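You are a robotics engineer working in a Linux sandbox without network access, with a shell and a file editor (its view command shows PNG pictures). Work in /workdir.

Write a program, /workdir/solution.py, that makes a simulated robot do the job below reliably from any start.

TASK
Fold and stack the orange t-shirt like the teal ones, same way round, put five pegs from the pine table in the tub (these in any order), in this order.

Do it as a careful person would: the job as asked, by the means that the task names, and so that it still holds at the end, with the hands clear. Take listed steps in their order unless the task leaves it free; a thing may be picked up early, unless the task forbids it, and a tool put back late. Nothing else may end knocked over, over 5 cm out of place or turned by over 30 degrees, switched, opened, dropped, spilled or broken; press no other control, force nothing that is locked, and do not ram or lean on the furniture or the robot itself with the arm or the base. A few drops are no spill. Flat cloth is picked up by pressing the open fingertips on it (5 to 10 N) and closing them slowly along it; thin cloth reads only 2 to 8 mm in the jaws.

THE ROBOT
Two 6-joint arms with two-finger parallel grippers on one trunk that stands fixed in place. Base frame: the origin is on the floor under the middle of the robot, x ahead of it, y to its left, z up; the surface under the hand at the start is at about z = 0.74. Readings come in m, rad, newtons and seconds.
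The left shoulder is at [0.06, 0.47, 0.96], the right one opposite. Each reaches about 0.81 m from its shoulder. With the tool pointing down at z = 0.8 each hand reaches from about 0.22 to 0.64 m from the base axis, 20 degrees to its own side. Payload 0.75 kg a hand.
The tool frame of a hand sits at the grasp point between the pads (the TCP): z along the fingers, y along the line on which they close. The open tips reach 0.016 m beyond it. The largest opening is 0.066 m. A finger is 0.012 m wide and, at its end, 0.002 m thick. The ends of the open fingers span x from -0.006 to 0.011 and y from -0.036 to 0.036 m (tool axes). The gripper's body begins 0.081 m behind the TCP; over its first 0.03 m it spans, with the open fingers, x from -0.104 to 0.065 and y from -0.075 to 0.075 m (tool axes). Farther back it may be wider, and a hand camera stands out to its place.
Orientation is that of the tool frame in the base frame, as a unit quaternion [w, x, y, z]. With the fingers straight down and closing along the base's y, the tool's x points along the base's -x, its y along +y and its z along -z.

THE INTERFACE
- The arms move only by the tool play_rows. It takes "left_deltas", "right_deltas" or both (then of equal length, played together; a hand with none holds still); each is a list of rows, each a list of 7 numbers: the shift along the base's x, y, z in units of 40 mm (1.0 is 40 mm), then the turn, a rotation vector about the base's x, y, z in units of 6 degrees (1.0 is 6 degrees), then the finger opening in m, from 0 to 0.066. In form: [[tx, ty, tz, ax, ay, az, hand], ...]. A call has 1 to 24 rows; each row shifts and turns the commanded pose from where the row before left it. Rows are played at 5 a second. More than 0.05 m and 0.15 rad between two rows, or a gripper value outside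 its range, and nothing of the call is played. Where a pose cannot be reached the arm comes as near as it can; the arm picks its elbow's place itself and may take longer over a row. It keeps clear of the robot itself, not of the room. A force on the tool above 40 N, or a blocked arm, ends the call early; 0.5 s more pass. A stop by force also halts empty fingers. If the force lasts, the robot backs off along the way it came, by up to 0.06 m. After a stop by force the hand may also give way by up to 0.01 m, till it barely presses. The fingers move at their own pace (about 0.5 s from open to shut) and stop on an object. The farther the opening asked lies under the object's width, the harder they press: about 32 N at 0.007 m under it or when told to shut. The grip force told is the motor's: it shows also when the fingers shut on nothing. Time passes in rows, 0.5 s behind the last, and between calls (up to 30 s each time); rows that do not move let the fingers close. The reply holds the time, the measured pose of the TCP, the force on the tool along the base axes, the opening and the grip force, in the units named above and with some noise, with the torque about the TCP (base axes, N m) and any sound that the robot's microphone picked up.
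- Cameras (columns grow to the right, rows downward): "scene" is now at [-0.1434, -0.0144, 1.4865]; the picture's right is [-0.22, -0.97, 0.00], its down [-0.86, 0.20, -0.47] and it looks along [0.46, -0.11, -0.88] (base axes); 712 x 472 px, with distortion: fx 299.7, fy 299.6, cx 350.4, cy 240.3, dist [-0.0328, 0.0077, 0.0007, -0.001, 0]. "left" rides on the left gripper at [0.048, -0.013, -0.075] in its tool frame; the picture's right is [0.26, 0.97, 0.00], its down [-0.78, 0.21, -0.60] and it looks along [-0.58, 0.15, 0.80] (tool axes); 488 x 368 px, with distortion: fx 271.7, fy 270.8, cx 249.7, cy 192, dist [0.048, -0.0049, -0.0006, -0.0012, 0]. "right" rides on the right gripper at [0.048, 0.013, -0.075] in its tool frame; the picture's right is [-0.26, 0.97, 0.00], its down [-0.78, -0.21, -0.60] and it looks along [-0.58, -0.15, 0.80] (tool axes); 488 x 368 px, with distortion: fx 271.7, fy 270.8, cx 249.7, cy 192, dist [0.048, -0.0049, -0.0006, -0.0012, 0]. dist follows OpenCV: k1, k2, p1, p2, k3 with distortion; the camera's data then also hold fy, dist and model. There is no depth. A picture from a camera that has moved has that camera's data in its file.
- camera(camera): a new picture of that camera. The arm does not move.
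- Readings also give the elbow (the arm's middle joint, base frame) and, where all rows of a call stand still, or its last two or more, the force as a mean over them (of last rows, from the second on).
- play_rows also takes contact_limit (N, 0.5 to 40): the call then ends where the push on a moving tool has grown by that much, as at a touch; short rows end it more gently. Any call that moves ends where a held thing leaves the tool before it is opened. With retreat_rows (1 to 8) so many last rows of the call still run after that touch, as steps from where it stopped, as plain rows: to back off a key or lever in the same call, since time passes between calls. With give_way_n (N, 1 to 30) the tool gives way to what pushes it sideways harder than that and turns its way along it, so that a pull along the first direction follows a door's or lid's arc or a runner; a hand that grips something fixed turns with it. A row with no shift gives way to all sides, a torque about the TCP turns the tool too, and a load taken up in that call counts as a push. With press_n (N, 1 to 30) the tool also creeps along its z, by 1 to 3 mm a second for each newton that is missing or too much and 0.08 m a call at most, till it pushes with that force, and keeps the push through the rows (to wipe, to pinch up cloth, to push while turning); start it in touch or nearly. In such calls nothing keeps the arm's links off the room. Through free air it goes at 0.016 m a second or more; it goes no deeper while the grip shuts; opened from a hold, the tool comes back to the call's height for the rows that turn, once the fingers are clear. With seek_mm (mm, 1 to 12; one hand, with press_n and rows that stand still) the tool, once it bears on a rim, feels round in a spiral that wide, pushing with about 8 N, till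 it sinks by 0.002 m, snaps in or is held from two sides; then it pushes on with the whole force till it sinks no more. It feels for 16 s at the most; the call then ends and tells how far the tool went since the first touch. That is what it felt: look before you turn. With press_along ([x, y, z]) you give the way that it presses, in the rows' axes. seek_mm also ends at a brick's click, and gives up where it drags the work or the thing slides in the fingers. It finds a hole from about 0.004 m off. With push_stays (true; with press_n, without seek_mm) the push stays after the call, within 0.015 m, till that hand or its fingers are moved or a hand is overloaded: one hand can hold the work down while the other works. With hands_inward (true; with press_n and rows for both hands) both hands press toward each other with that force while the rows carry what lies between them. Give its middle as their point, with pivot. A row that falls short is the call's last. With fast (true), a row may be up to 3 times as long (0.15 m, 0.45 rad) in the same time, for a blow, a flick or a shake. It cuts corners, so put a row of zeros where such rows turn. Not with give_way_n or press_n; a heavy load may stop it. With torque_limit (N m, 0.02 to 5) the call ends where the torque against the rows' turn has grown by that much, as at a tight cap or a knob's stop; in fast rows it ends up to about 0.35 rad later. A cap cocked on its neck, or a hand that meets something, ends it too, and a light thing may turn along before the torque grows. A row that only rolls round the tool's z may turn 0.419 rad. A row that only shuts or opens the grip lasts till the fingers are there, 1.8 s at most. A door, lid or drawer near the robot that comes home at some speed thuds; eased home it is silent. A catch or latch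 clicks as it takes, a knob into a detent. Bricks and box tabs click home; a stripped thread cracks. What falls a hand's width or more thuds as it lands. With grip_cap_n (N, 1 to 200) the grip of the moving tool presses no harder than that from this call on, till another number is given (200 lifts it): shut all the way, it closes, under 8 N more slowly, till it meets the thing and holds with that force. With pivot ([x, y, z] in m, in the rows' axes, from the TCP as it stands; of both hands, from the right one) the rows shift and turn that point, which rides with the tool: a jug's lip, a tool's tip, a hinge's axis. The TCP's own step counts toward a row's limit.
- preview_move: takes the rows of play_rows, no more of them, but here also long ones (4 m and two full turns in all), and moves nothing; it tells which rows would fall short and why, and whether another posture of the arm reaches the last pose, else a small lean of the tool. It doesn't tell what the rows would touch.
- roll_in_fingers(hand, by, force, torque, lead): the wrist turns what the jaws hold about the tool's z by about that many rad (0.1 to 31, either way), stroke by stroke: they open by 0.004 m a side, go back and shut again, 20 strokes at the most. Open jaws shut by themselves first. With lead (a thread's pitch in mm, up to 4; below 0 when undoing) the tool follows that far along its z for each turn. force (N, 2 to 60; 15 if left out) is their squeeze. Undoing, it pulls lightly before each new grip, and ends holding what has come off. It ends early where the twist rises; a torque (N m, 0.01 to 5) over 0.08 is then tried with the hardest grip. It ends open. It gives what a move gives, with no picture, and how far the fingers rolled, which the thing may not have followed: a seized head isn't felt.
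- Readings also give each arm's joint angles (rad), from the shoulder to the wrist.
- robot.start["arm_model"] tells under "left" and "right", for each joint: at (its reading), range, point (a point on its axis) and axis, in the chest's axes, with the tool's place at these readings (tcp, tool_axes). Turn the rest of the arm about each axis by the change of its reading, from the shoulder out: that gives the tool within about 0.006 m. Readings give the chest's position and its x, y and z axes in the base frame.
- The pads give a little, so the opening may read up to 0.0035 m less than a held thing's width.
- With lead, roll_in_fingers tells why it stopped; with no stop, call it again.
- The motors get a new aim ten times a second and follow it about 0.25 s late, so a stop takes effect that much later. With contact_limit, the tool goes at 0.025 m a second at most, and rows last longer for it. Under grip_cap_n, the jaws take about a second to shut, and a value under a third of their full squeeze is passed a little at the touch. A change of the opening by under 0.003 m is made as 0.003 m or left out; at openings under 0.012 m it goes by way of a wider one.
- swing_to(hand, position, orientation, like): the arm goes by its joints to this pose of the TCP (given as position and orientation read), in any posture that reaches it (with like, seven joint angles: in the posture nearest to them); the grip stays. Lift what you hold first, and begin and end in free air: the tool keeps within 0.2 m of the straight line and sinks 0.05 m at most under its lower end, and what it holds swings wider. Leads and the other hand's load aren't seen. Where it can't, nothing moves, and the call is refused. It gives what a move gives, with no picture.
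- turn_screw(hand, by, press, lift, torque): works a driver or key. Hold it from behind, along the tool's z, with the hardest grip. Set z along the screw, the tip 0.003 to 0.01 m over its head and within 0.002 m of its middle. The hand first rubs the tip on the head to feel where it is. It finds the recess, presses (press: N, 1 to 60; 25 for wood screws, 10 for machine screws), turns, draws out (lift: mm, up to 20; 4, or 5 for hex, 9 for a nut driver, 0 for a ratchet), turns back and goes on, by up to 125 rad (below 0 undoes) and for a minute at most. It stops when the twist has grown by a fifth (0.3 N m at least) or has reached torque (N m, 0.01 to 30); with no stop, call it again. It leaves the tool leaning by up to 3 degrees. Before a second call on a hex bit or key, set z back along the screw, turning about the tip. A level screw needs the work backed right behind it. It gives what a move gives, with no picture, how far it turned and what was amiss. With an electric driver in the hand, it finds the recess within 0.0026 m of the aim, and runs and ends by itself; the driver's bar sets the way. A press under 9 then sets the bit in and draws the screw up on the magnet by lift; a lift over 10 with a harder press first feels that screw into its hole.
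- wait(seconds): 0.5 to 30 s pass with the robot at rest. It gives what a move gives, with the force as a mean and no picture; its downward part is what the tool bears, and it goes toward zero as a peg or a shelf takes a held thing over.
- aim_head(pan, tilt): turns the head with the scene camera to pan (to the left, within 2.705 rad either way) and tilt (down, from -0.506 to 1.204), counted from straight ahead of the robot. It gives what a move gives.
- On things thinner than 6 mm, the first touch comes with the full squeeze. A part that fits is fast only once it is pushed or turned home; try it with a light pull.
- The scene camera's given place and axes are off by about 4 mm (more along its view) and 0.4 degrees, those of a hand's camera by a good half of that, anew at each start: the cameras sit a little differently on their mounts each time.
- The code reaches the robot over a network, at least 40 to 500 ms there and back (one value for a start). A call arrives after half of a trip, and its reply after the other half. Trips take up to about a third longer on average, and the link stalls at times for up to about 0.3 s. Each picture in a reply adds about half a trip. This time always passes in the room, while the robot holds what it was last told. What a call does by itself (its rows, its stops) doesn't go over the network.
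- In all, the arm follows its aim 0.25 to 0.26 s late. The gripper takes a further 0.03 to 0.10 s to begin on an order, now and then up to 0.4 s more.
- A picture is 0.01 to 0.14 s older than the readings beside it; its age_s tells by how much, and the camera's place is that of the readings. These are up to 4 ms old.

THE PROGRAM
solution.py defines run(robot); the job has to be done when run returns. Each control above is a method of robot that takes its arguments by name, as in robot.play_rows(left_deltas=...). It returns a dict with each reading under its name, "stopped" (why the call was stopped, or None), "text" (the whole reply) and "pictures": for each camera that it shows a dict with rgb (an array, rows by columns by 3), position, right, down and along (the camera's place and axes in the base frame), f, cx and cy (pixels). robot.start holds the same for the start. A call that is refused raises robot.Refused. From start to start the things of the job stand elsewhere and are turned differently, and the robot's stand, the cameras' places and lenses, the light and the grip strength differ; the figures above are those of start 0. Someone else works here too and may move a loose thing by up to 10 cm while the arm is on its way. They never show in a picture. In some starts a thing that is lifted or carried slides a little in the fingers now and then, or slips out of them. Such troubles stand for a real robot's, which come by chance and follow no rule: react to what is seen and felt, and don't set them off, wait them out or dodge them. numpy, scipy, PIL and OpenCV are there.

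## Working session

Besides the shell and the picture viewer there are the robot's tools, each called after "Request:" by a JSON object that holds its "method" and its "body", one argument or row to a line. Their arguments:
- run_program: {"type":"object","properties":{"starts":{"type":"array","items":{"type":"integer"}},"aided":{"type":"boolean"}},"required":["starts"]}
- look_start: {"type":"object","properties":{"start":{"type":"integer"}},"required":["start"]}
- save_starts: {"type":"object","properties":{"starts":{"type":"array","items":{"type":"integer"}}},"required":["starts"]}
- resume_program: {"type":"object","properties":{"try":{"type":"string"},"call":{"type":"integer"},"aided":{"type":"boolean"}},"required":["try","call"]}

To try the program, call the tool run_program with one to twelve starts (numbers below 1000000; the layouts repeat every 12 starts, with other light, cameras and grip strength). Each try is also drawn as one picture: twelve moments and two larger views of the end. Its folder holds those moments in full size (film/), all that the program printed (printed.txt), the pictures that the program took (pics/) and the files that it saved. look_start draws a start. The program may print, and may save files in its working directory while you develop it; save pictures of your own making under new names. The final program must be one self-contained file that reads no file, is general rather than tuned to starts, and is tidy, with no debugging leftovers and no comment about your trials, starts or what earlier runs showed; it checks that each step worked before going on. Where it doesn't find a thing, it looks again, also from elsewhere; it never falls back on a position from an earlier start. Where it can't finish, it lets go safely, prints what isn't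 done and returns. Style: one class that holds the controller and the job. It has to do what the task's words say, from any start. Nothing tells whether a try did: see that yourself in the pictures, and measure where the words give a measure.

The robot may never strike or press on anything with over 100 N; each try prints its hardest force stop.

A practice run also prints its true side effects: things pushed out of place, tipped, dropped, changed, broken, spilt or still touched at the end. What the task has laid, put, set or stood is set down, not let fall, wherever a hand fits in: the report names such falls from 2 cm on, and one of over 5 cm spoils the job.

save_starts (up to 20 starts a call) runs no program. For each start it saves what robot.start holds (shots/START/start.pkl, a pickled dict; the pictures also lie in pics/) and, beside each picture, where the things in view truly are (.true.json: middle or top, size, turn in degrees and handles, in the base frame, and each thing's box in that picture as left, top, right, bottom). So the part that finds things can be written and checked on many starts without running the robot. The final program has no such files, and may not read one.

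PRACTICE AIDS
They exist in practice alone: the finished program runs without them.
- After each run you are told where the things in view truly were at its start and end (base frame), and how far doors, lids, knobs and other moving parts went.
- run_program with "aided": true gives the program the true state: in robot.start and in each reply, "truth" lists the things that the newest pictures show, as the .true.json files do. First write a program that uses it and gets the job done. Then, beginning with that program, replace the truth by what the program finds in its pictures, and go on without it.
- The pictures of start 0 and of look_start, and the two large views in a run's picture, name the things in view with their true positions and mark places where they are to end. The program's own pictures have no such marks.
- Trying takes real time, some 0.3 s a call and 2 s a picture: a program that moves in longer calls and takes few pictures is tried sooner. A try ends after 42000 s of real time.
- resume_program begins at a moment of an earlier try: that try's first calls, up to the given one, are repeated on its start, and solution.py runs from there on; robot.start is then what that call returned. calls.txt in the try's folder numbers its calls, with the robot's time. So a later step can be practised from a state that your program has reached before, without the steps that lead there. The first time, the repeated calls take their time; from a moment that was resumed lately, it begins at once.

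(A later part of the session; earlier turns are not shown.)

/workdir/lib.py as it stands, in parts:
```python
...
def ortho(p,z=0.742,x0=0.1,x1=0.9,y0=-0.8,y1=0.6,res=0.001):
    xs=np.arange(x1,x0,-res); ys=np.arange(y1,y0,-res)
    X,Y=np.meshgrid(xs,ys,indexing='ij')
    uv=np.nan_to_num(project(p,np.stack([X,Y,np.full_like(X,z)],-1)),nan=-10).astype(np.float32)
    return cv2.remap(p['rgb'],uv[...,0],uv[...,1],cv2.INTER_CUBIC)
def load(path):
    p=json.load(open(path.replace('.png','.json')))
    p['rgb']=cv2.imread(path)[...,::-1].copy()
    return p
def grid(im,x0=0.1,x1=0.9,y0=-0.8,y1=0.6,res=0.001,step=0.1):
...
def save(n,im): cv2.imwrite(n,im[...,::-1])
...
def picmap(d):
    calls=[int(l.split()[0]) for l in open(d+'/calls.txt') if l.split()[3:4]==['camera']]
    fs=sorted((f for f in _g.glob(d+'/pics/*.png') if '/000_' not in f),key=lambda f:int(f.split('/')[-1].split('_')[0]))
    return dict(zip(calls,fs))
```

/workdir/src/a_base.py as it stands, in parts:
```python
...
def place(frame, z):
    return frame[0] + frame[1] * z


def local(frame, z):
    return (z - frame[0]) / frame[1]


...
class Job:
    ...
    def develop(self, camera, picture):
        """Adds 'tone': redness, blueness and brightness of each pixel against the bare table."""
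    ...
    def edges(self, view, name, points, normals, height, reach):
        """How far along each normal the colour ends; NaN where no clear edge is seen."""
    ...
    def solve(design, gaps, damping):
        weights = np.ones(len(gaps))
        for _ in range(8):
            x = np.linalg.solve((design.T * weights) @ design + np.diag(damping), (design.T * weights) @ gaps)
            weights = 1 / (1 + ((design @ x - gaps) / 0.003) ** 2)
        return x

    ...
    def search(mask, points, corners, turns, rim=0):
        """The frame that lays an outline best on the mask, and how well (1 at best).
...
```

```bash
cd /workdir; cat > pv.py <<'E'
# pv.py out cols run_start:call,call ... : pictures by call number (scene rectified unless RAW)
import sys,os
from lib import *
out,cols=sys.argv[1],int(sys.argv[2]); ims=[]
x0,x1,y0,y1=[float(x) for x in os.environ.get('BOX','0.15,0.75,-0.5,0.2').split(',')]
res=float(os.environ.get('RES','0.002')); Z=float(os.environ.get('Z','0.745')); K=float(os.environ.get('K',0.7))
for a in sys.argv[3:]:
    d,_,sel=a.partition(':'); r,s=d.split('_'); m=picmap(f'runs/{r}_start{s}')
    for n in sel.split(','):
        f=m[int(n)]; p=load(f)
        if 'scene' in f and not os.environ.get('RAW'): im=grid(ortho(p,Z,x0,x1,y0,y1,res),x0,x1,y0,y1,res)
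        else: im=cv2.resize(p['rgb'],None,fx=K,fy=K,interpolation=cv2.INTER_AREA)
        im=np.clip(im*(200/np.percentile(im[...,0],90)),0,255).astype(np.uint8)
        cv2.putText(im,f'{s}#{n}',(5,im.shape[0]-6),0,0.45,(0,255,0),1); ims.append(im)
H=max(i.shape[0] for i in ims); W=max(i.shape[1] for i in ims)
ims=[np.pad(i,((0,H+2-i.shape[0]),(0,W+2-i.shape[1]),(0,0))) for i in ims]
while len(ims)%cols: ims.append(np.zeros_like(ims[0]))
save(out,np.vstack([np.hstack(ims[i:i+cols]) for i in range(0,len(ims),cols)]))
E
python3 pv.py pics/a.png 4 014_4:19,24,30 014_6:14,18,24 014_9:21,39
```

```text
(no output)
```

View /workdir/pics/a.png

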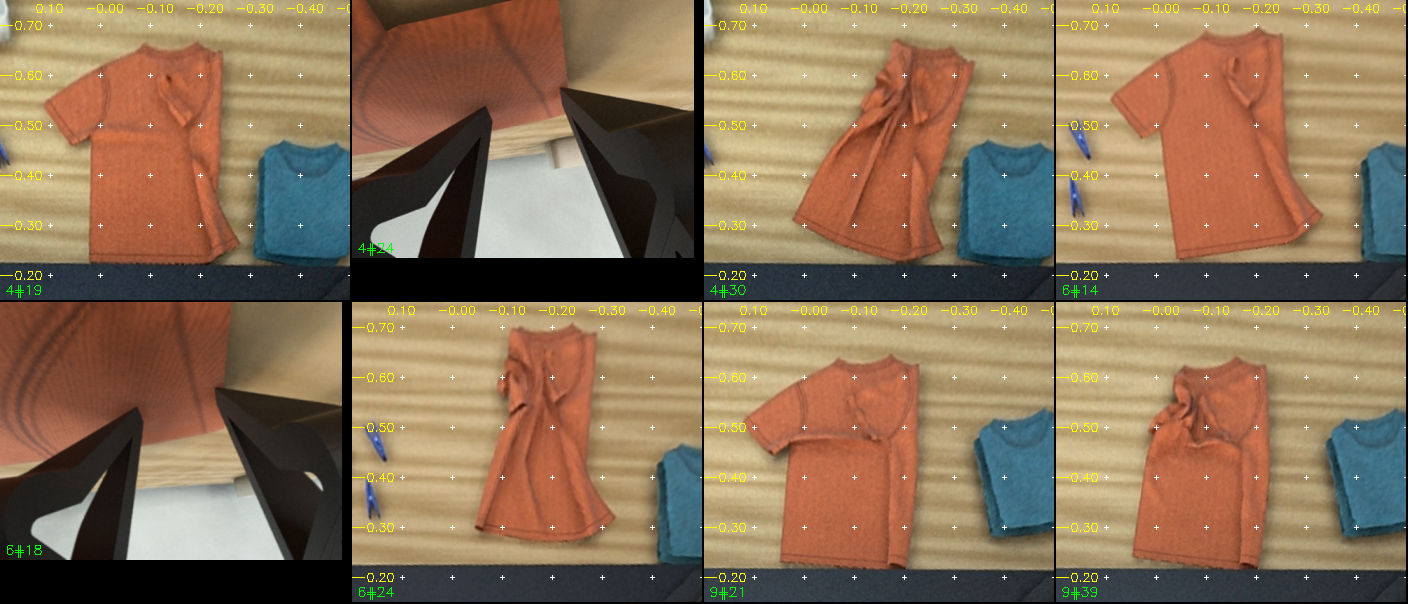

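```bash
cd /workdir; for s in 9 4 2; do grep -E "^(slide|press) " runs/014_start$s/log.txt | awk '/^slide/{n++} n>=1&&n<=3' | head -5 | cut -c1-120; done; for s in 0 1 2 3 5 7 8 10 11; do echo "== $s"; grep -E "SNAP top|SHIRT top|ERR top" runs/014_start$s/log.txt | sed 's/own.*neck/neck/' | tr '\n' ' ' | tr -s ' '; echo; grep -A8 "ERR top" runs/014_start$s/log.txt | grep PEEK | tr '\n' ' ' | tr -s ' '; grep -B1 "SHIRT packet" runs/014_start$s/log.txt | tr -s ' '; done
```

```text
slide     #16 t=27/261 r tip=[0.436,-0.085,0.051] lag=[3,0,-12] L=2 F=[4,4,5] o=65.8 g=0 
press     #17 t=29/270 r tip=[0.438,-0.084,0.003] lag=[4,1,-12] L=2 F=[3,3,6] o=65.8 g=0 
slide     #18 t=30/310 r tip=[0.437,-0.147,0.002] lag=[2,-8,-11] L=2 F=[12,15,9] o=65.8 g=0 
slide     #19 t=31/330 r tip=[0.427,-0.162,0.048] lag=[12,7,22] L=4 F=[-2,-2,-8] o=65.8 g=0 
press     #28 t=44/409 r tip=[0.501,0.101,0.013] lag=[0,0,0] L=44 F=[-14,-25,8] o=39.8 g=0 
slide     #14 t=27/245 r tip=[0.456,-0.088,0.052] lag=[1,1,-13] L=2 F=[4,2,5] o=65.9 g=0 
press     #15 t=29/263 r tip=[0.458,-0.086,0.006] lag=[0,0,-16] L=2 F=[-12,-12,12] o=65.6 g=0 
slide     #16 t=31/310 r tip=[0.457,-0.156,0.005] lag=[0,-12,-15] L=1 F=[12,14,10] o=65.9 g=0 
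slide     #17 t=32/334 r tip=[0.449,-0.171,0.045] lag=[8,3,25] L=4 F=[-2,0,-8] o=65.9 g=0 
press     #23 t=43/379 r tip=[0.513,0.081,0.011] lag=[-6,0,-12] L=43 F=[-10,-17,13] o=39.7 g=0 
slide     #15 t=32/365 r tip=[0.47,-0.142,0.051] lag=[2,1,-12] L=2 F=[5,3,6] o=66.0 g=0 
press     #16 t=34/376 r tip=[0.47,-0.142,0.001] lag=[2,3,-11] L=2 F=[-9,-7,8] o=66.0 g=0 
slide     #17 t=35/408 r tip=[0.47,-0.176,0.0] lag=[1,-10,-10] L=2 F=[14,15,8] o=66.0 g=0 
slide     #18 t=36/432 r tip=[0.462,-0.189,0.051] lag=[10,3,19] L=4 F=[-4,-2,-7] o=66.0 g=0 
press     #23 t=46/452 r tip=[0.529,0.047,0.003] lag=[1,-1,-10] L=38 F=[-13,-18,13] o=42.2 g=0 
== 0
 SNAP top 50 (0.057,-0.213)@8.9 found (0.008,-0.175)@2.9 0.0 SHIRT top neck (0.421,-0.006,0.002) top 0.249 mid (0.262,0.000,0.074) ERR top (29,-3) 
 PEEK #54 left orange None PEEK #55 right orange None  FIND #60 scene teal (0.010,-0.603)@-0.9 mid (0.348,-0.609) [-7.0, -6.0] 0.92 0.77
 SHIRT packet own (0.452,-0.052,0.023) (0.410,0.048,0.034) (0.363,-0.047,0.009) (0.356,0.019,0.016) neck (0.431,-0.010,0.002) top 0.052 mid (0.335,-0.008,0.012)
== 1
 SNAP top 63 (0.058,-0.244)@11.9 found (0.046,-0.199)@6.7 0.21 SHIRT top neck (0.432,0.023,0.002) top 0.255 mid (0.270,0.020,0.075) ERR top (-2,15) 
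 PEEK #67 left orange None PEEK #68 right orange None  FIND #73 scene teal (0.031,-0.707)@7.9 mid (0.365,-0.660) [-5.0, -5.0] 0.94 0.82
 SHIRT packet own (0.443,-0.058,0.002) (0.421,0.086,0.026) (0.305,0.043,0.024) (0.339,0.011,0.010) neck (0.416,0.008,0.002) top 0.039 mid (0.319,0.010,0.012)
== 2
 SNAP top 59 (0.056,-0.188)@6.4 found (0.041,-0.144)@0.4 0.0 SHIRT top neck (0.437,0.018,0.002) top 0.241 mid (0.272,0.011,0.070) ERR top (10,19) 
 PEEK #63 left orange None PEEK #64 right orange None  FIND #69 scene teal (0.027,-0.518)@2.6 mid (0.365,-0.503) [-6.0, -6.0] 0.91 0.84
 SHIRT packet own (0.446,-0.027,0.013) (0.421,0.077,0.026) (0.373,-0.014,0.008) (0.346,0.011,0.017) neck (0.426,0.006,0.002) top 0.040 mid (0.328,0.001,0.013)
== 3
 SNAP top 58 (0.055,-0.169)@3.5 found (0.043,-0.159)@0.9 0.25 SHIRT top neck (0.431,0.004,0.002) top 0.245 mid (0.266,-0.002,0.071) ERR top (6,13) 
 PEEK #62 left orange None PEEK #63 right orange None  FIND #68 scene teal (0.151,-0.472)@-10.4 mid (0.483,-0.532) [-7.0, -6.0] 0.91 0.87
 SHIRT packet own (0.449,-0.045,0.016) (0.441,0.046,0.017) (0.355,0.009,0.020) (0.359,0.045,0.006) neck (0.428,0.003,0.002) top 0.040 mid (0.330,0.001,0.013)
== 5
 SNAP top 52 (0.055,-0.180)@4.6 found (0.057,-0.131)@-3.2 0.42 SHIRT top neck (0.439,-0.003,0.002) top 0.244 mid (0.271,0.005,0.064) ERR top (-1,9) 
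 PEEK #56 left orange (-6.7,4.6) PEEK #57 right orange None  FIND #62 scene teal (0.034,-0.500)@-4.6 mid (0.370,-0.528) [-5.0, -4.0] 0.93 0.66
 SHIRT packet own (0.366,-0.057,0.021) (0.431,0.068,0.019) (0.359,0.021,0.013) (0.374,-0.009,0.015) neck (0.430,0.008,0.002) top 0.064 mid (0.324,0.003,0.014)
== 7
 SNAP top 53 (0.057,-0.219)@9.9 found (-0.045,-0.197)@-9.7 0.0 SHIRT top neck (0.439,-0.016,0.002) top 0.241 mid (0.275,-0.013,0.069) ERR top (86,126) 
 PEEK #57 left orange None PEEK #58 right orange None  FIND #63 scene teal (0.019,-0.599)@-7.9 mid (0.353,-0.646) [-7.0, -7.0] 0.9 0.71
 SHIRT packet own (0.445,-0.051,0.012) (0.438,0.059,0.021) (0.370,-0.046,0.011) (0.375,0.006,0.018) neck (0.438,-0.001,0.002) top 0.037 mid (0.337,-0.001,0.012)
== 8
 SNAP top 53 (0.057,-0.221)@9.7 found (0.046,-0.203)@7.1 0.21 SHIRT top neck (0.426,0.013,0.002) top 0.243 mid (0.265,0.011,0.072) ERR top (-3,13) 
 PEEK #57 left orange None PEEK #58 right orange None  FIND #63 scene teal (0.044,-0.741)@16.7 mid (0.367,-0.644) [-4.0, -4.0] 0.95 0.84
 SHIRT packet own (0.389,-0.029,0.035) (0.392,0.083,0.041) (0.362,0.001,0.017) (0.354,0.018,0.009) neck (0.421,0.005,0.002) top 0.058 mid (0.325,0.009,0.014)
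== 10
 SNAP top 56 (0.056,-0.201)@7.7 found (0.025,-0.162)@3.3 0.31 SHIRT top neck (0.426,0.022,0.002) top 0.252 mid (0.263,0.018,0.072) ERR top (14,14) 
 PEEK #60 left orange None PEEK #61 right orange None  FIND #66 scene teal (0.034,-0.580)@2.3 mid (0.371,-0.567) [-5.0, -5.0] 0.93 0.87
 SHIRT packet own (0.460,-0.041,0.018) (0.429,0.059,0.018) (0.361,0.017,0.021) (0.357,0.032,0.007) neck (0.430,0.005,0.002) top 0.037 mid (0.331,0.003,0.012)
== 11
 SNAP top 54 (0.056,-0.192)@6.6 found (0.010,-0.149)@3.6 0.0 SHIRT top neck (0.417,0.024,0.002) top 0.250 mid (0.258,0.021,0.073) ERR top (21,0) 
 PEEK #58 left orange (-4.0,13.9) PEEK #59 right orange None  FIND #64 scene teal (0.075,-0.669)@13.2 mid (0.404,-0.592) [-7.0, -5.0] 0.93 0.68
 SHIRT packet own (0.436,-0.020,0.002) (0.431,0.059,0.025) (0.369,0.009,0.019) (0.355,0.031,0.011) neck (0.426,-0.008,0.002) top 0.036 mid (0.327,-0.000,0.012)
```

```bash
cd /workdir; a=""; for s in 0 1 2 3 7 8 10 11; do n=$(grep "SNAP top" runs/014_start$s/log.txt | awk '{print $3}'); a="$a 014_$s:$n"; done; n=$(grep "SNAP top" runs/014_start10/log.txt | awk '{print $3}'); K=0.55 BOX=0.15,0.65,-0.45,0.1 python3 pv.py pics/a.png 5 $a 014_10:$((n+1)),$((n+2))
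```

```text
(no output)
```

View /workdir/pics/a.png

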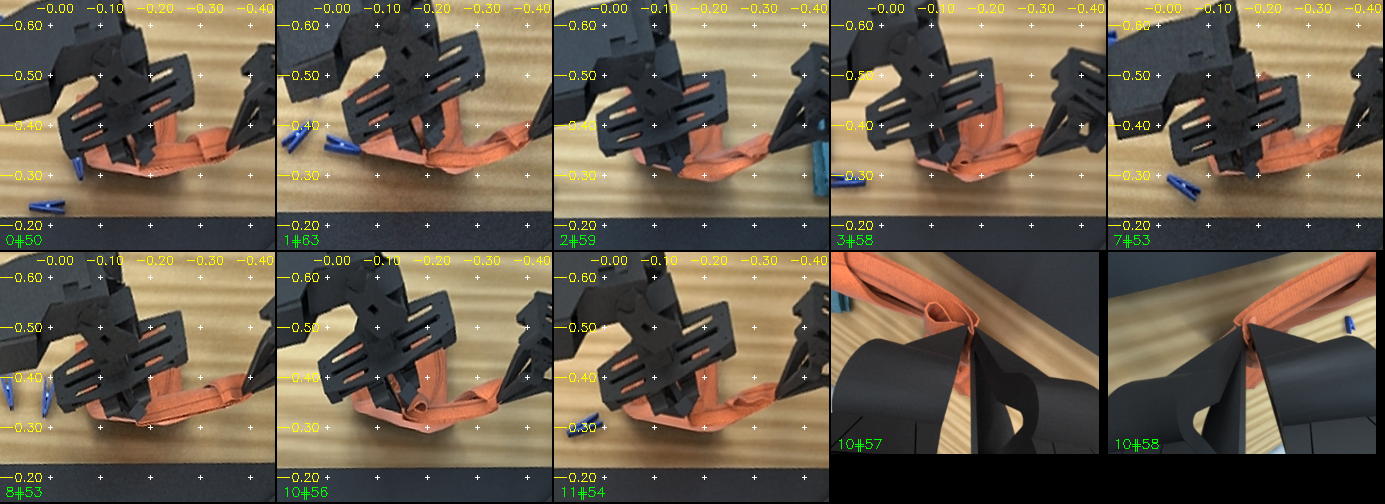

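```bash
cd /workdir; cat > ev.py <<'E'
import re,glob,pickle,os,sys
from lib import *
src=''.join(open(a).read() for a in sorted(glob.glob('/workdir/src/[a-d]_*.py'))); exec(src)
def job(d):
    j=Job.__new__(Job); j.wood={}
    for c in ('scene','left','right'): j.develop(c,pic(f'{d}/pics/000_{c}.png'))
    return j
def pic(f):
    p=load(f); return {k:(np.array(v) if isinstance(v,list) else v) for k,v in p.items()}
def view(j,d,n):
    f=picmap(d)[int(n)]; return j.develop(f.split('_')[-1][:-4],pic(f))
F=r'\(([-\d.]+),([-\d.]+)\)@([-\d.]+)'
def fr(m): return (complex(float(m[0]),float(m[1])),np.exp(1j*np.radians(float(m[2]))))
def cz(z, k=3): return f'({z.real:.{k}f},{z.imag:.{k}f})'
def cf(f): return f'{cz(f[0])}@{np.degrees(np.angle(f[1])):.1f}'
def mm(a): return ' '.join('  --' if np.isnan(x) else f'{x*1e3:4.0f}' for x in np.atleast_1d(a))
E
cat > t1.py <<'E'
from ev import *
for s in (0,1,2,3,5,7,8,10,11):
    d=f'runs/014_start{s}'; L=open(d+'/log.txt').read(); j=job(d)
    a=L[:L.index('SHIRT strip')]; m=re.findall(r'FIND #(\d+) scene orange '+F,a)[-1]; f0=fr(m[1:]); v0=view(j,d,m[0])
    m=re.findall(r'SNAP top (\d+) '+F,L)[-1]; f1=fr(m[1:]); v1=view(j,d,m[0])
    m=re.findall(r'FIND #(\d+) scene orange '+F,L[L.index('SNAP top'):])[0]; f2=fr(m[1:]); v2=view(j,d,m[0])
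    nk=[complex(*map(float,re.findall(rf'SHIRT {t}.*neck \(([-\d.]+),([-\d.]+)',L)[-1])) for t in ('strip','top','packet')]
    print(s,'neck',mm([nk[0].real,nk[0].imag]),'d',mm([(nk[1]-nk[0]).real,(nk[1]-nk[0]).imag]),'later',cz((local(f1,place(f2,nk[2]))-nk[1])*1e3,0),'packet angle',np.degrees(np.angle(f2[1]/f1[1])).round(1))
    us=np.arange(0.28,0.43,0.02)
    for sg in (-1,1):
        e=[j.edges(v,'orange',place(f,us+0.095j*sg),np.full(len(us),1j*sg*f[1]),0.008,0.04) for v,f in ((v0,f0),(v1,f1))]
        print('    ',mm(sg*(e[1]-e[0])))
E
python3 t1.py; grep -E "NOTE.*tub|set_peg" runs/014_start0/log.txt | head -22 | cut -c1-115; grep -E "stopped" runs/014_start{0,5,6}/log.txt | cut -c1-190 | head -5; grep -B7 -A3 "heard\|sound" runs/014_start7/log.txt | cut -c1-150 | head -14
```

```text
0 neck  445   -5 d  -24   -1 later (7,2) packet angle -0.9
       --    2    1    0   --   --   --   --
       --   --   --   --   --   --   --   --
1 neck  431   15 d    1    8 later (5,-3) packet angle -2.1
       --   11   11   12   11   10   --   --
       --   --   --   --   --   --   --   --
2 neck  453   13 d  -16    5 later (5,-1) packet angle -3.3
       --    7    6   --   --   --   --   --
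       --   10   --   --   --    5   --   --
3 neck  445   12 d  -14   -8 later (8,-2) packet angle -0.5
       --   --   -6   -8   -9   -7   -6   --
       --   --   --   --   --   --   --   --
5 neck  434    7 d    5  -10 later (11,2) packet angle -11.5
       --    4    2   -0   -1   -4   -5   -6
      -37   --    2    3   --   --   --   --
7 neck  454    4 d  -15  -20 later (4,-2) packet angle 0.4
       --   --  -17   --   --   --   --   --
      -13   --   --   --   --   --   --   --
8 neck  430   12 d   -4    1 later (3,-3) packet angle -0.3
       --   --    0    1   --   --   --   --
       -4    5   --   -2   --   --   --   -1
10 neck  443   12 d  -17   10 later (8,-1) packet angle -1.9
       --   13   12   12   12   10   --   --
       --   14   17   --   14   --   --   --
11 neck  444   -2 d  -27   26 later (1,-1) packet angle 0.5
       --   21   22   22   22   --   --   --
       24   27   --   --   --   --   --   --
   NOTE #95 scene tub 0.743+0.270j 0.76 1.00
   NOTE #105 tub (-3-21j) 0.28
set_peg   #106 t=146/1898 l tip=[0.766,0.257,0.057] lag=[3,6,-2] L=46 F=[8,-3,4] o=15.5 g=32 
set_peg   #107 t=147/1899 l tip=[0.766,0.265,0.021] lag=[7,4,4] L=46 F=[-31,7,9] o=15.5 g=32 
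set_peg   #108 t=148/1901 l tip=[0.768,0.265,0.023] lag=[5,4,2] L=46 F=[-26,6,9] o=25.2 g=0 
set_peg   #109 t=149/1902 l tip=[0.745,0.271,0.084] lag=[7,3,31] L=45 F=[29,-9,-8] o=25.4 g=0 
   NOTE #111 scene tub 0.729+0.276j 0.65 1.00
   NOTE #121 tub (2-1j) 0.22
set_peg   #122 t=168/1922 l tip=[0.729,0.269,0.059] lag=[3,6,-4] L=31 F=[9,-3,5] o=15.8 g=32 
set_peg   #123 t=169/1923 l tip=[0.73,0.275,0.027] lag=[4,6,-4] L=31 F=[8,-4,5] o=15.8 g=32 
set_peg   #124 t=170/1924 l tip=[0.73,0.275,0.011] lag=[4,6,-3] L=30 F=[-32,9,9] o=15.5 g=32 
set_peg   #125 t=170/1925 l tip=[0.732,0.275,0.013] lag=[2,6,-4] L=31 F=[-22,6,7] o=25.4 g=0 
set_peg   #126 t=172/1927 l tip=[0.717,0.279,0.071] lag=[5,6,28] L=28 F=[33,-10,-7] o=25.6 g=0 
   NOTE #128 scene tub 0.713+0.281j 0.59 1.00
   NOTE #138 tub (1-0j) 0.22
set_peg   #139 t=190/1944 l tip=[0.694,0.28,0.061] lag=[3,5,-6] L=21 F=[8,-4,6] o=16.2 g=32 
set_peg   #140 t=190/1945 l tip=[0.697,0.285,0.028] lag=[4,4,-3] L=21 F=[-4,1,4] o=16.2 g=32 
set_peg   #141 t=191/1946 l tip=[0.699,0.285,0.021] lag=[3,4,-8] L=22 F=[-28,7,9] o=16.2 g=31 
set_peg   #142 t=192/1948 l tip=[0.698,0.284,0.021] lag=[3,5,-8] L=22 F=[-22,6,-1] o=26.0 g=0 
set_peg   #143 t=194/1949 l tip=[0.684,0.288,0.07] lag=[10,3,33] L=18 F=[3,0,-8] o=26.0 g=0 
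   NOTE #145 scene tub 0.701+0.286j 0.56 1.00
   NOTE #155 tub (-5-28j) 0.33
runs/014_start0/log.txt:pegs      #170 t=230/1987 l tip=[0.615,0.165,0.076] lag=[0,0,0] L=14 F=[-2,2,-1] o=16.0 g=32 stopped in row 4 (left hand): the force on the tool passed its limit at 4
runs/014_start5/log.txt:take_peg  #187 t=246/1931 l tip=[0.748,0.14,0.131] lag=[0,0,0] L=49 F=[6,-4,1] o=65.9 g=0 stopped in row 15 (left hand): the force on the tool passed its limit at 40 
runs/014_start5/log.txt:take_peg  #190 t=248/1933 l tip=[0.75,0.131,0.114] lag=[0,0,0] L=52 F=[-20,10,-2] o=35.0 g=0 stopped in row 2 (left hand): the force on the tool passed its limit at 4
runs/014_start5/log.txt:take_peg  #191 t=249/1934 l tip=[0.754,0.131,0.127] lag=[0,0,0] L=53 F=[-4,1,-1] o=35.0 g=0 stopped in row 3 (left hand): the force on the tool passed its limit at 40
runs/014_start5/log.txt:take_peg  #197 t=260/1943 l tip=[0.751,0.135,0.162] lag=[0,0,0] L=51 F=[-21,9,2] o=65.9 g=0 stopped in row 15 (left hand): the force on the tool passed its limit at 4
```

```bash
cd /workdir; awk '/scene tub/{p=1} p' runs/014_start7/log.txt | grep -E "NOTE|take_peg.*g=[1-9]|^pegs" | cut -c1-112 | awk '/^take_peg/{n++; if(n%3==2) next} {print}' | head -42; cat runs/014_start7/printed.txt | head -5
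```

```text
   NOTE #97 scene tub 0.722+0.299j 0.76 0.94
   NOTE #100 peg 2 (-6+3j)
take_peg  #103 t=149/2132 l tip=[0.265,0.189,0.004] lag=[1,1,-7] L=1 F=[-1,0,6] o=16.4 g=32 
take_peg  #105 t=151/2134 l tip=[0.261,0.196,0.091] lag=[5,-6,9] L=2 F=[-2,2,-8] o=16.4 g=32 
pegs      #106 t=154/2138 l tip=[0.716,0.298,0.104] lag=[6,1,6] L=26 F=[-31,8,-1] o=16.2 g=32 
   NOTE #107 tub (3-21j) 0.22
   NOTE #114 scene tub 0.715+0.301j 0.67 0.94
   NOTE #117 peg 2 (3+1j)
take_peg  #120 t=171/2154 l tip=[0.402,0.048,0.002] lag=[4,-1,-4] L=1 F=[-6,6,6] o=16.0 g=32 
take_peg  #122 t=173/2157 l tip=[0.397,0.055,0.077] lag=[9,-8,23] L=3 F=[-3,3,-8] o=16.0 g=32 
pegs      #123 t=175/2160 l tip=[0.707,0.302,0.106] lag=[8,-1,4] L=25 F=[-28,6,0] o=15.7 g=32 
   NOTE #124 tub (5-2j) 0.25
   NOTE #131 scene tub 0.707+0.303j 0.63 0.89
   NOTE #134 peg 1 (-3-2j)
take_peg  #137 t=192/2175 l tip=[0.275,-0.049,0.004] lag=[1,-2,-4] L=1 F=[2,-5,6] o=15.7 g=32 
take_peg  #139 t=194/2177 l tip=[0.272,-0.042,0.074] lag=[4,-9,26] L=4 F=[-1,4,-8] o=15.7 g=32 
pegs      #143 t=200/2184 l tip=[0.54,0.175,0.087] lag=[0,0,0] L=20 F=[20,-16,-3] o=15.5 g=32 
   NOTE #144 tub (-8+5j) 0.25
   NOTE #166 scene tub 0.865+0.565j 0.22 0.00
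   NOTE #175 peg 2 (3-3j)
take_peg  #184 t=231/2215 l tip=[0.522,0.182,0.131] lag=[0,0,0] L=29 F=[15,-14,-3] o=0.0 g=21 
   NOTE #191 scene tub 0.865+0.385j 0.14 0.00
```

```bash
cd /workdir; grep -A22 "#139 " runs/014_start7/log.txt | cut -c1-220; python3 - <<'E'
import pickle
s=pickle.load(open('shots/0/start.pkl','rb'))
m=s['arm_model']['left']
print({k:v for k,v in m.items() if k!='joints'})
for j in m.get('joints',[]): print(j)
E
```

```text
take_peg  #139 t=194/2177 l tip=[0.272,-0.042,0.074] lag=[4,-9,26] L=4 F=[-1,4,-8] o=15.7 g=32 
pegs      #143 t=200/2184 l tip=[0.54,0.175,0.087] lag=[0,0,0] L=20 F=[20,-16,-3] o=15.5 g=32 
   !! left hand out of reach, approached as far as the arm can: row 1 (row 1: joint 6 at its end (1 is at the shoulder); short by 0.026 m and 0.122 rad)
   NOTE #144 tub (-8+5j) 0.25
set_peg   #148 t=203/2189 l tip=[0.542,0.178,0.086] lag=[0,0,0] L=21 F=[20,-16,-3] o=15.5 g=32 
   !! left hand out of reach, approached as far as the arm can: row 1 (row 1: joint 6 at its end (1 is at the shoulder); short by 0.024 m and 0.122 rad)
set_peg   #152 t=206/2193 l tip=[0.544,0.182,0.083] lag=[0,0,0] L=22 F=[18,-16,-4] o=15.5 g=32 
   !! left hand out of reach, approached as far as the arm can: row 1 (row 1: joint 6 at its end (1 is at the shoulder); short by 0.017 m and 0.087 rad)
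set_peg   #156 t=209/2196 l tip=[0.546,0.185,0.078] lag=[0,0,0] L=23 F=[19,-15,-4] o=15.5 g=32 
   !! left hand out of reach, approached as far as the arm can: row 1 (row 1: joint 6 at its end (1 is at the shoulder); short by 0.015 m and 0.087 rad)
set_peg   #157 t=210/2197 l tip=[0.546,0.187,0.078] lag=[0,-1,0] L=23 F=[13,-11,-5] o=25.6 g=0 
set_peg   #161 t=213/2200 l tip=[0.54,0.186,0.122] lag=[0,0,0] L=24 F=[1,0,-8] o=25.6 g=0 
   !! left hand out of reach, approached as far as the arm can: row 1 (row 1: joint 6 at its end (1 is at the shoulder); short by 0.008 m and 0.017 rad)
park      #165 t=217/2203 l tip=[0.538,0.186,0.145] lag=[0,0,0] L=25 F=[20,-14,-2] o=65.5 g=0 
park      #165 t=217/2203 r tip=[0.258,-0.482,0.28] lag=[2,2,0] L=1 F=[11,-2,6] o=66.1 g=0 
   !! left hand out of reach, approached as far as the arm can: row 1 (row 1: joint 6 at its end (1 is at the shoulder); short by 0.021 m and 0.14 rad)
   NOTE #166 scene tub 0.865+0.565j 0.22 0.00
take_peg  #170 t=220/2206 l tip=[0.534,0.186,0.143] lag=[0,0,0] L=26 F=[18,-15,-1] o=65.5 g=0 
   !! left hand out of reach, approached as far as the arm can: row 1 (row 1: joint 6 at its end (1 is at the shoulder); short by 0.001 m and 0.122 rad)
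take_peg  #174 t=223/2209 l tip=[0.53,0.184,0.14] lag=[0,0,0] L=27 F=[18,-15,-2] o=65.5 g=0 
   !! left hand out of reach, approached as far as the arm can: row 1 (row 1: joint 6 at its end (1 is at the shoulder); short by 0.002 m and 0.105 rad)
   NOTE #175 peg 2 (3-3j)
take_peg  #179 t=227/2212 l tip=[0.527,0.183,0.136] lag=[0,0,0] L=28 F=[17,-14,-1] o=49.5 g=0 
{'at': [0.91159, 0.33144, 0.0, 1.15279, -0.00052, 1.67203, 0.91054], 'range': [[-3.05433, 3.05433], [-1.81514, 1.22173], [0.0, 0.0], [0.03491, 3.10669], [-3.05433, 3.05433], [-1.8326, 2.19911], [-3.05433, 3.05433]], 'point': [[0.06, 0.47, -0.048], [0.06, 0.47, 0.0], [0.06, 0.47, 0.0], [0.1543, 0.3483, 0.2643], [0.2763, 0.1908, 0.2816], [0.3373, 0.1121, 0.2902], [0.3364, 0.1133, 0.1855]], 'axis': [[0.0, 0.0, -1.0], [0.7905, 0.6125, 0.0], [0.0, 0.0, 0.0], [0.7905, 0.6125, 0.0], [-0.6102, 0.7875, -0.0865], [0.7905, 0.6125, 0.0005], [0.0086, -0.0119, 0.9999]], 'slides': [False, False, False, False, False, False, False], 'tcp': [0.3357, 0.1144, 0.0905], 'tool_axes': [[-1.0, 0.0001, 0.0078], [0.0002, 0.9999, 0.0119], [-0.0078, 0.0119, -0.9999]]}
```

```bash
cd /workdir; cat > t2.py <<'E'
import re,pickle,glob,numpy as np
from scipy.spatial.transform import Rotation as R
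M=pickle.load(open('shots/0/start.pkl','rb'))['arm_model']
def jac(h,q):
    m=M[h]; P=np.array(m['point']+[m['tcp']]); A=np.array(m['axis']+[m['tool_axes'][2]])
    for k in range(7):
        r=R.from_rotvec(A[k]*(q[k]-m['at'][k])); P[k+1:]=P[k]+r.apply(P[k+1:]-P[k]); A[k+1:]=r.apply(A[k+1:])
    tip=P[7]-0.016*A[6]
    return np.array([np.r_[np.cross(A[k],tip-P[k]),A[k]] for k in (0,1,3,4,5,6)]).T
for f in sorted(glob.glob('runs/011_*/log.txt'))[:8]:
  for h in ('right',):
    D=[]
    for l in open(f):
        m=re.search(r' (l|r) tip=(\[.*?\]) err=(\[.*?\]) rot=(\[.*?\]).*q=(\[.*?\])',l)
        if not m or m[1]!=h[0]: continue
        tip,err,rot,q=[np.array(eval(x)) for x in m.groups()[1:]]
        if tip[2]<0.765 or abs(q[5])<0.4: continue
        D.append(np.linalg.solve(jac(h,q),np.r_[err/1e3,np.radians(rot)]))
    lo,hi=np.percentile(D,[12,88],axis=0); print(f[9:-8],len(D),'half',((hi-lo)*500).round(0),'mid',((hi+lo)*500).round(0))
E
python3 t2.py
```

```text
start0 29 half [ 8. 20. 22. 10. 26. 11.] mid [-1.  1.  7. 11. 12. -1.]
start1 28 half [ 9. 24. 24. 11. 17. 12.] mid [ 9.  1.  8.  2.  8. 14.]
start12 28 half [12. 29. 25. 14. 25. 16.] mid [ 5. 18. -5.  2. 13.  4.]
start13 37 half [12. 37. 58. 19. 32. 24.] mid [ 6.  6. 13. -3. -0.  6.]
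start19 31 half [10. 21. 23. 24. 25. 23.] mid [ 6.  1. -3.  2. 13.  4.]
start20 30 half [11. 23. 30. 17. 25. 18.] mid [ 2.  5.  5.  1. 17. -1.]
start24 28 half [11. 30. 24. 17. 16. 13.] mid [2. 9. 1. 5. 1. 3.]
start25 31 half [13. 23. 39. 14. 25. 20.] mid [ 8.  1. 13.  2. -1.  5.]
```

```bash
cd /workdir; a=""; for s in 0 2 3 9; do n=$(grep -E "NOTE #[0-9]+ tub" runs/014_start$s/log.txt | awk '{print substr($2,2)}' | sed -n '1p;4p' | paste -sd,); a="$a 014_$s:$n"; done; K=0.65 python3 pv.py pics/a.png 4 $a; for s in 0 10 7 5; do echo == $s; grep -E "^u_turn|FIND.*(teal|orange)|CORNERS|PILE|SHIRT end" runs/014_start$s/log.txt | tail -14 | sed 's/own.*neck/neck/' | cut -c1-150; done 2>&1 | head -29
```

```text
== 0
   FIND #60 scene teal (0.010,-0.603)@-0.9 mid (0.348,-0.609) [-7.0, -6.0] 0.92 0.77
   FIND #65 right teal (0.024,-0.610)@1.5 mid (0.361,-0.601) [-7.0, -6.0] 0.78 0.79
u_turn    #72 t=109/1351 r tip=[0.291,-0.172,0.011] lag=[3,4,9] L=2 F=[9,10,-9] o=4.4 g=20 
u_turn    #73 t=111/1441 r tip=[0.556,-0.131,0.126] lag=[7,1,4] L=7 F=[-24,-16,-2] o=4.4 g=20 
u_turn    #76 t=113/1507 r tip=[0.696,-0.173,0.124] lag=[4,0,6] L=34 F=[-14,-6,2] o=4.2 g=19 
u_turn    #79 t=117/1602 r tip=[0.73,-0.314,0.097] lag=[9,0,33] L=30 F=[-6,-1,-7] o=3.8 g=32 
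u_turn    #82 t=121/1744 r tip=[0.335,-0.606,0.101] lag=[3,-3,2] L=14 F=[12,-7,-5] o=3.6 g=32 
u_turn    #85 t=123/1802 r tip=[0.248,-0.605,0.068] lag=[1,-2,0] L=20 F=[7,-8,-6] o=3.6 g=32 
   FIND #91 scene orange (-0.011,-0.580)@-1.5 mid (0.327,-0.589) [1.0, -9.0] 0.76 0.71
   FIND #93 right orange (0.005,-0.588)@-0.1 mid (0.343,-0.588) [-5.0, -5.0] 0.65 0.45
   SHIRT end neck (0.407,0.014,0.052) top 0.087 mid (0.309,0.011,0.054)
   CORNERS (0.223,-0.075,0.075) (0.426,-0.070,0.053) (0.427,0.099,0.039) (0.223,0.102,0.043)
   PILE (0.346,-0.007,0.031) 0.9
   PILE (0.345,-0.004,0.010) -2.1
== 10
   FIND #66 scene teal (0.034,-0.580)@2.3 mid (0.371,-0.567) [-5.0, -5.0] 0.93 0.87
   FIND #71 right teal (0.029,-0.599)@5.6 mid (0.365,-0.566) [-6.0, -5.0] 0.84 0.69
u_turn    #77 t=139/1716 r tip=[0.291,-0.15,0.012] lag=[4,6,8] L=2 F=[7,10,-8] o=3.4 g=27 
u_turn    #78 t=142/1788 r tip=[0.559,-0.119,0.106] lag=[5,2,6] L=8 F=[-24,-16,-1] o=3.4 g=27 
u_turn    #81 t=144/1851 r tip=[0.692,-0.167,0.109] lag=[6,1,6] L=33 F=[-26,-13,1] o=3.3 g=27 
u_turn    #84 t=147/1938 r tip=[0.728,-0.307,0.097] lag=[4,-1,20] L=29 F=[16,5,-2] o=3.2 g=27 
u_turn    #87 t=152/2050 r tip=[0.36,-0.564,0.101] lag=[1,-3,1] L=14 F=[12,-4,-4] o=3.2 g=27 
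u_turn    #90 t=154/2093 r tip=[0.272,-0.569,0.069] lag=[0,-2,-1] L=20 F=[10,-6,-4] o=3.3 g=27 
   FIND #96 scene orange (0.030,-0.636)@10.6 mid (0.362,-0.574) [1.0, -10.0] 0.71 0.42
   FIND #98 right orange (0.021,-0.628)@10.3 mid (0.353,-0.567) [1.0, -4.0] 0.74 0.76
   SHIRT end neck (0.425,0.005,0.047) top 0.081 mid (0.323,-0.002,0.055)
   CORNERS (0.233,-0.095,0.071) (0.434,-0.092,0.052) (0.420,0.102,0.055) (0.231,0.086,0.061)
   PILE (0.342,0.003,0.031) 0.7
```

View /workdir/pics/a.png

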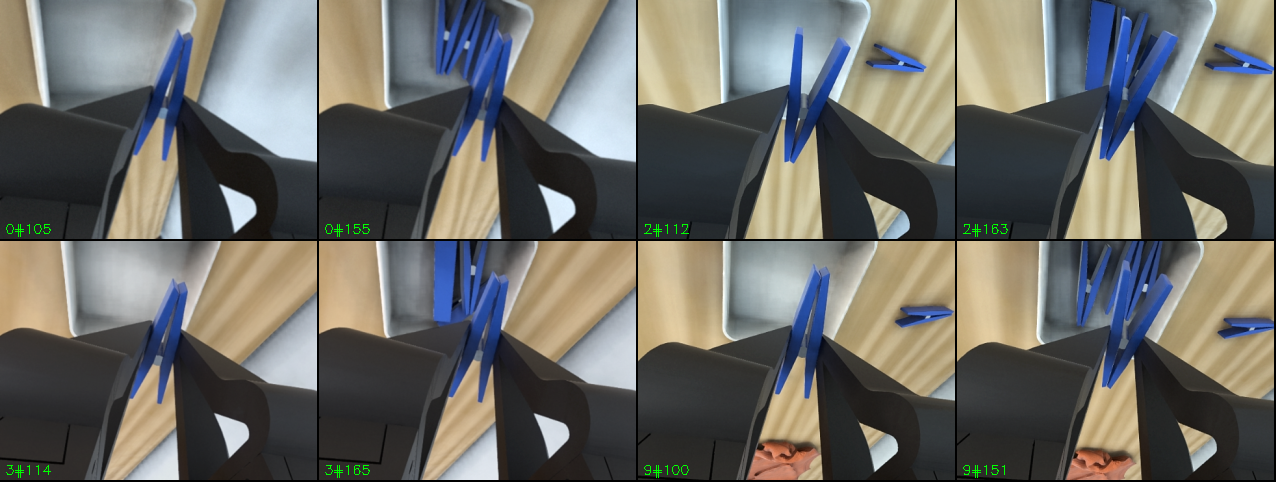

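```bash
cd /workdir; a=""; for s in 0 10 7; do n=$(grep -E "SNAP carry" runs/014_start$s/log.txt | awk '{print $3+1}' | paste -sd,); a="$a 014_$s:$n"; done; BOX=0.15,0.8,-0.85,-0.05 RES=0.0028 Z=0.77 python3 pv.py pics/b.png 5 $a
```

```text
(no output)
```

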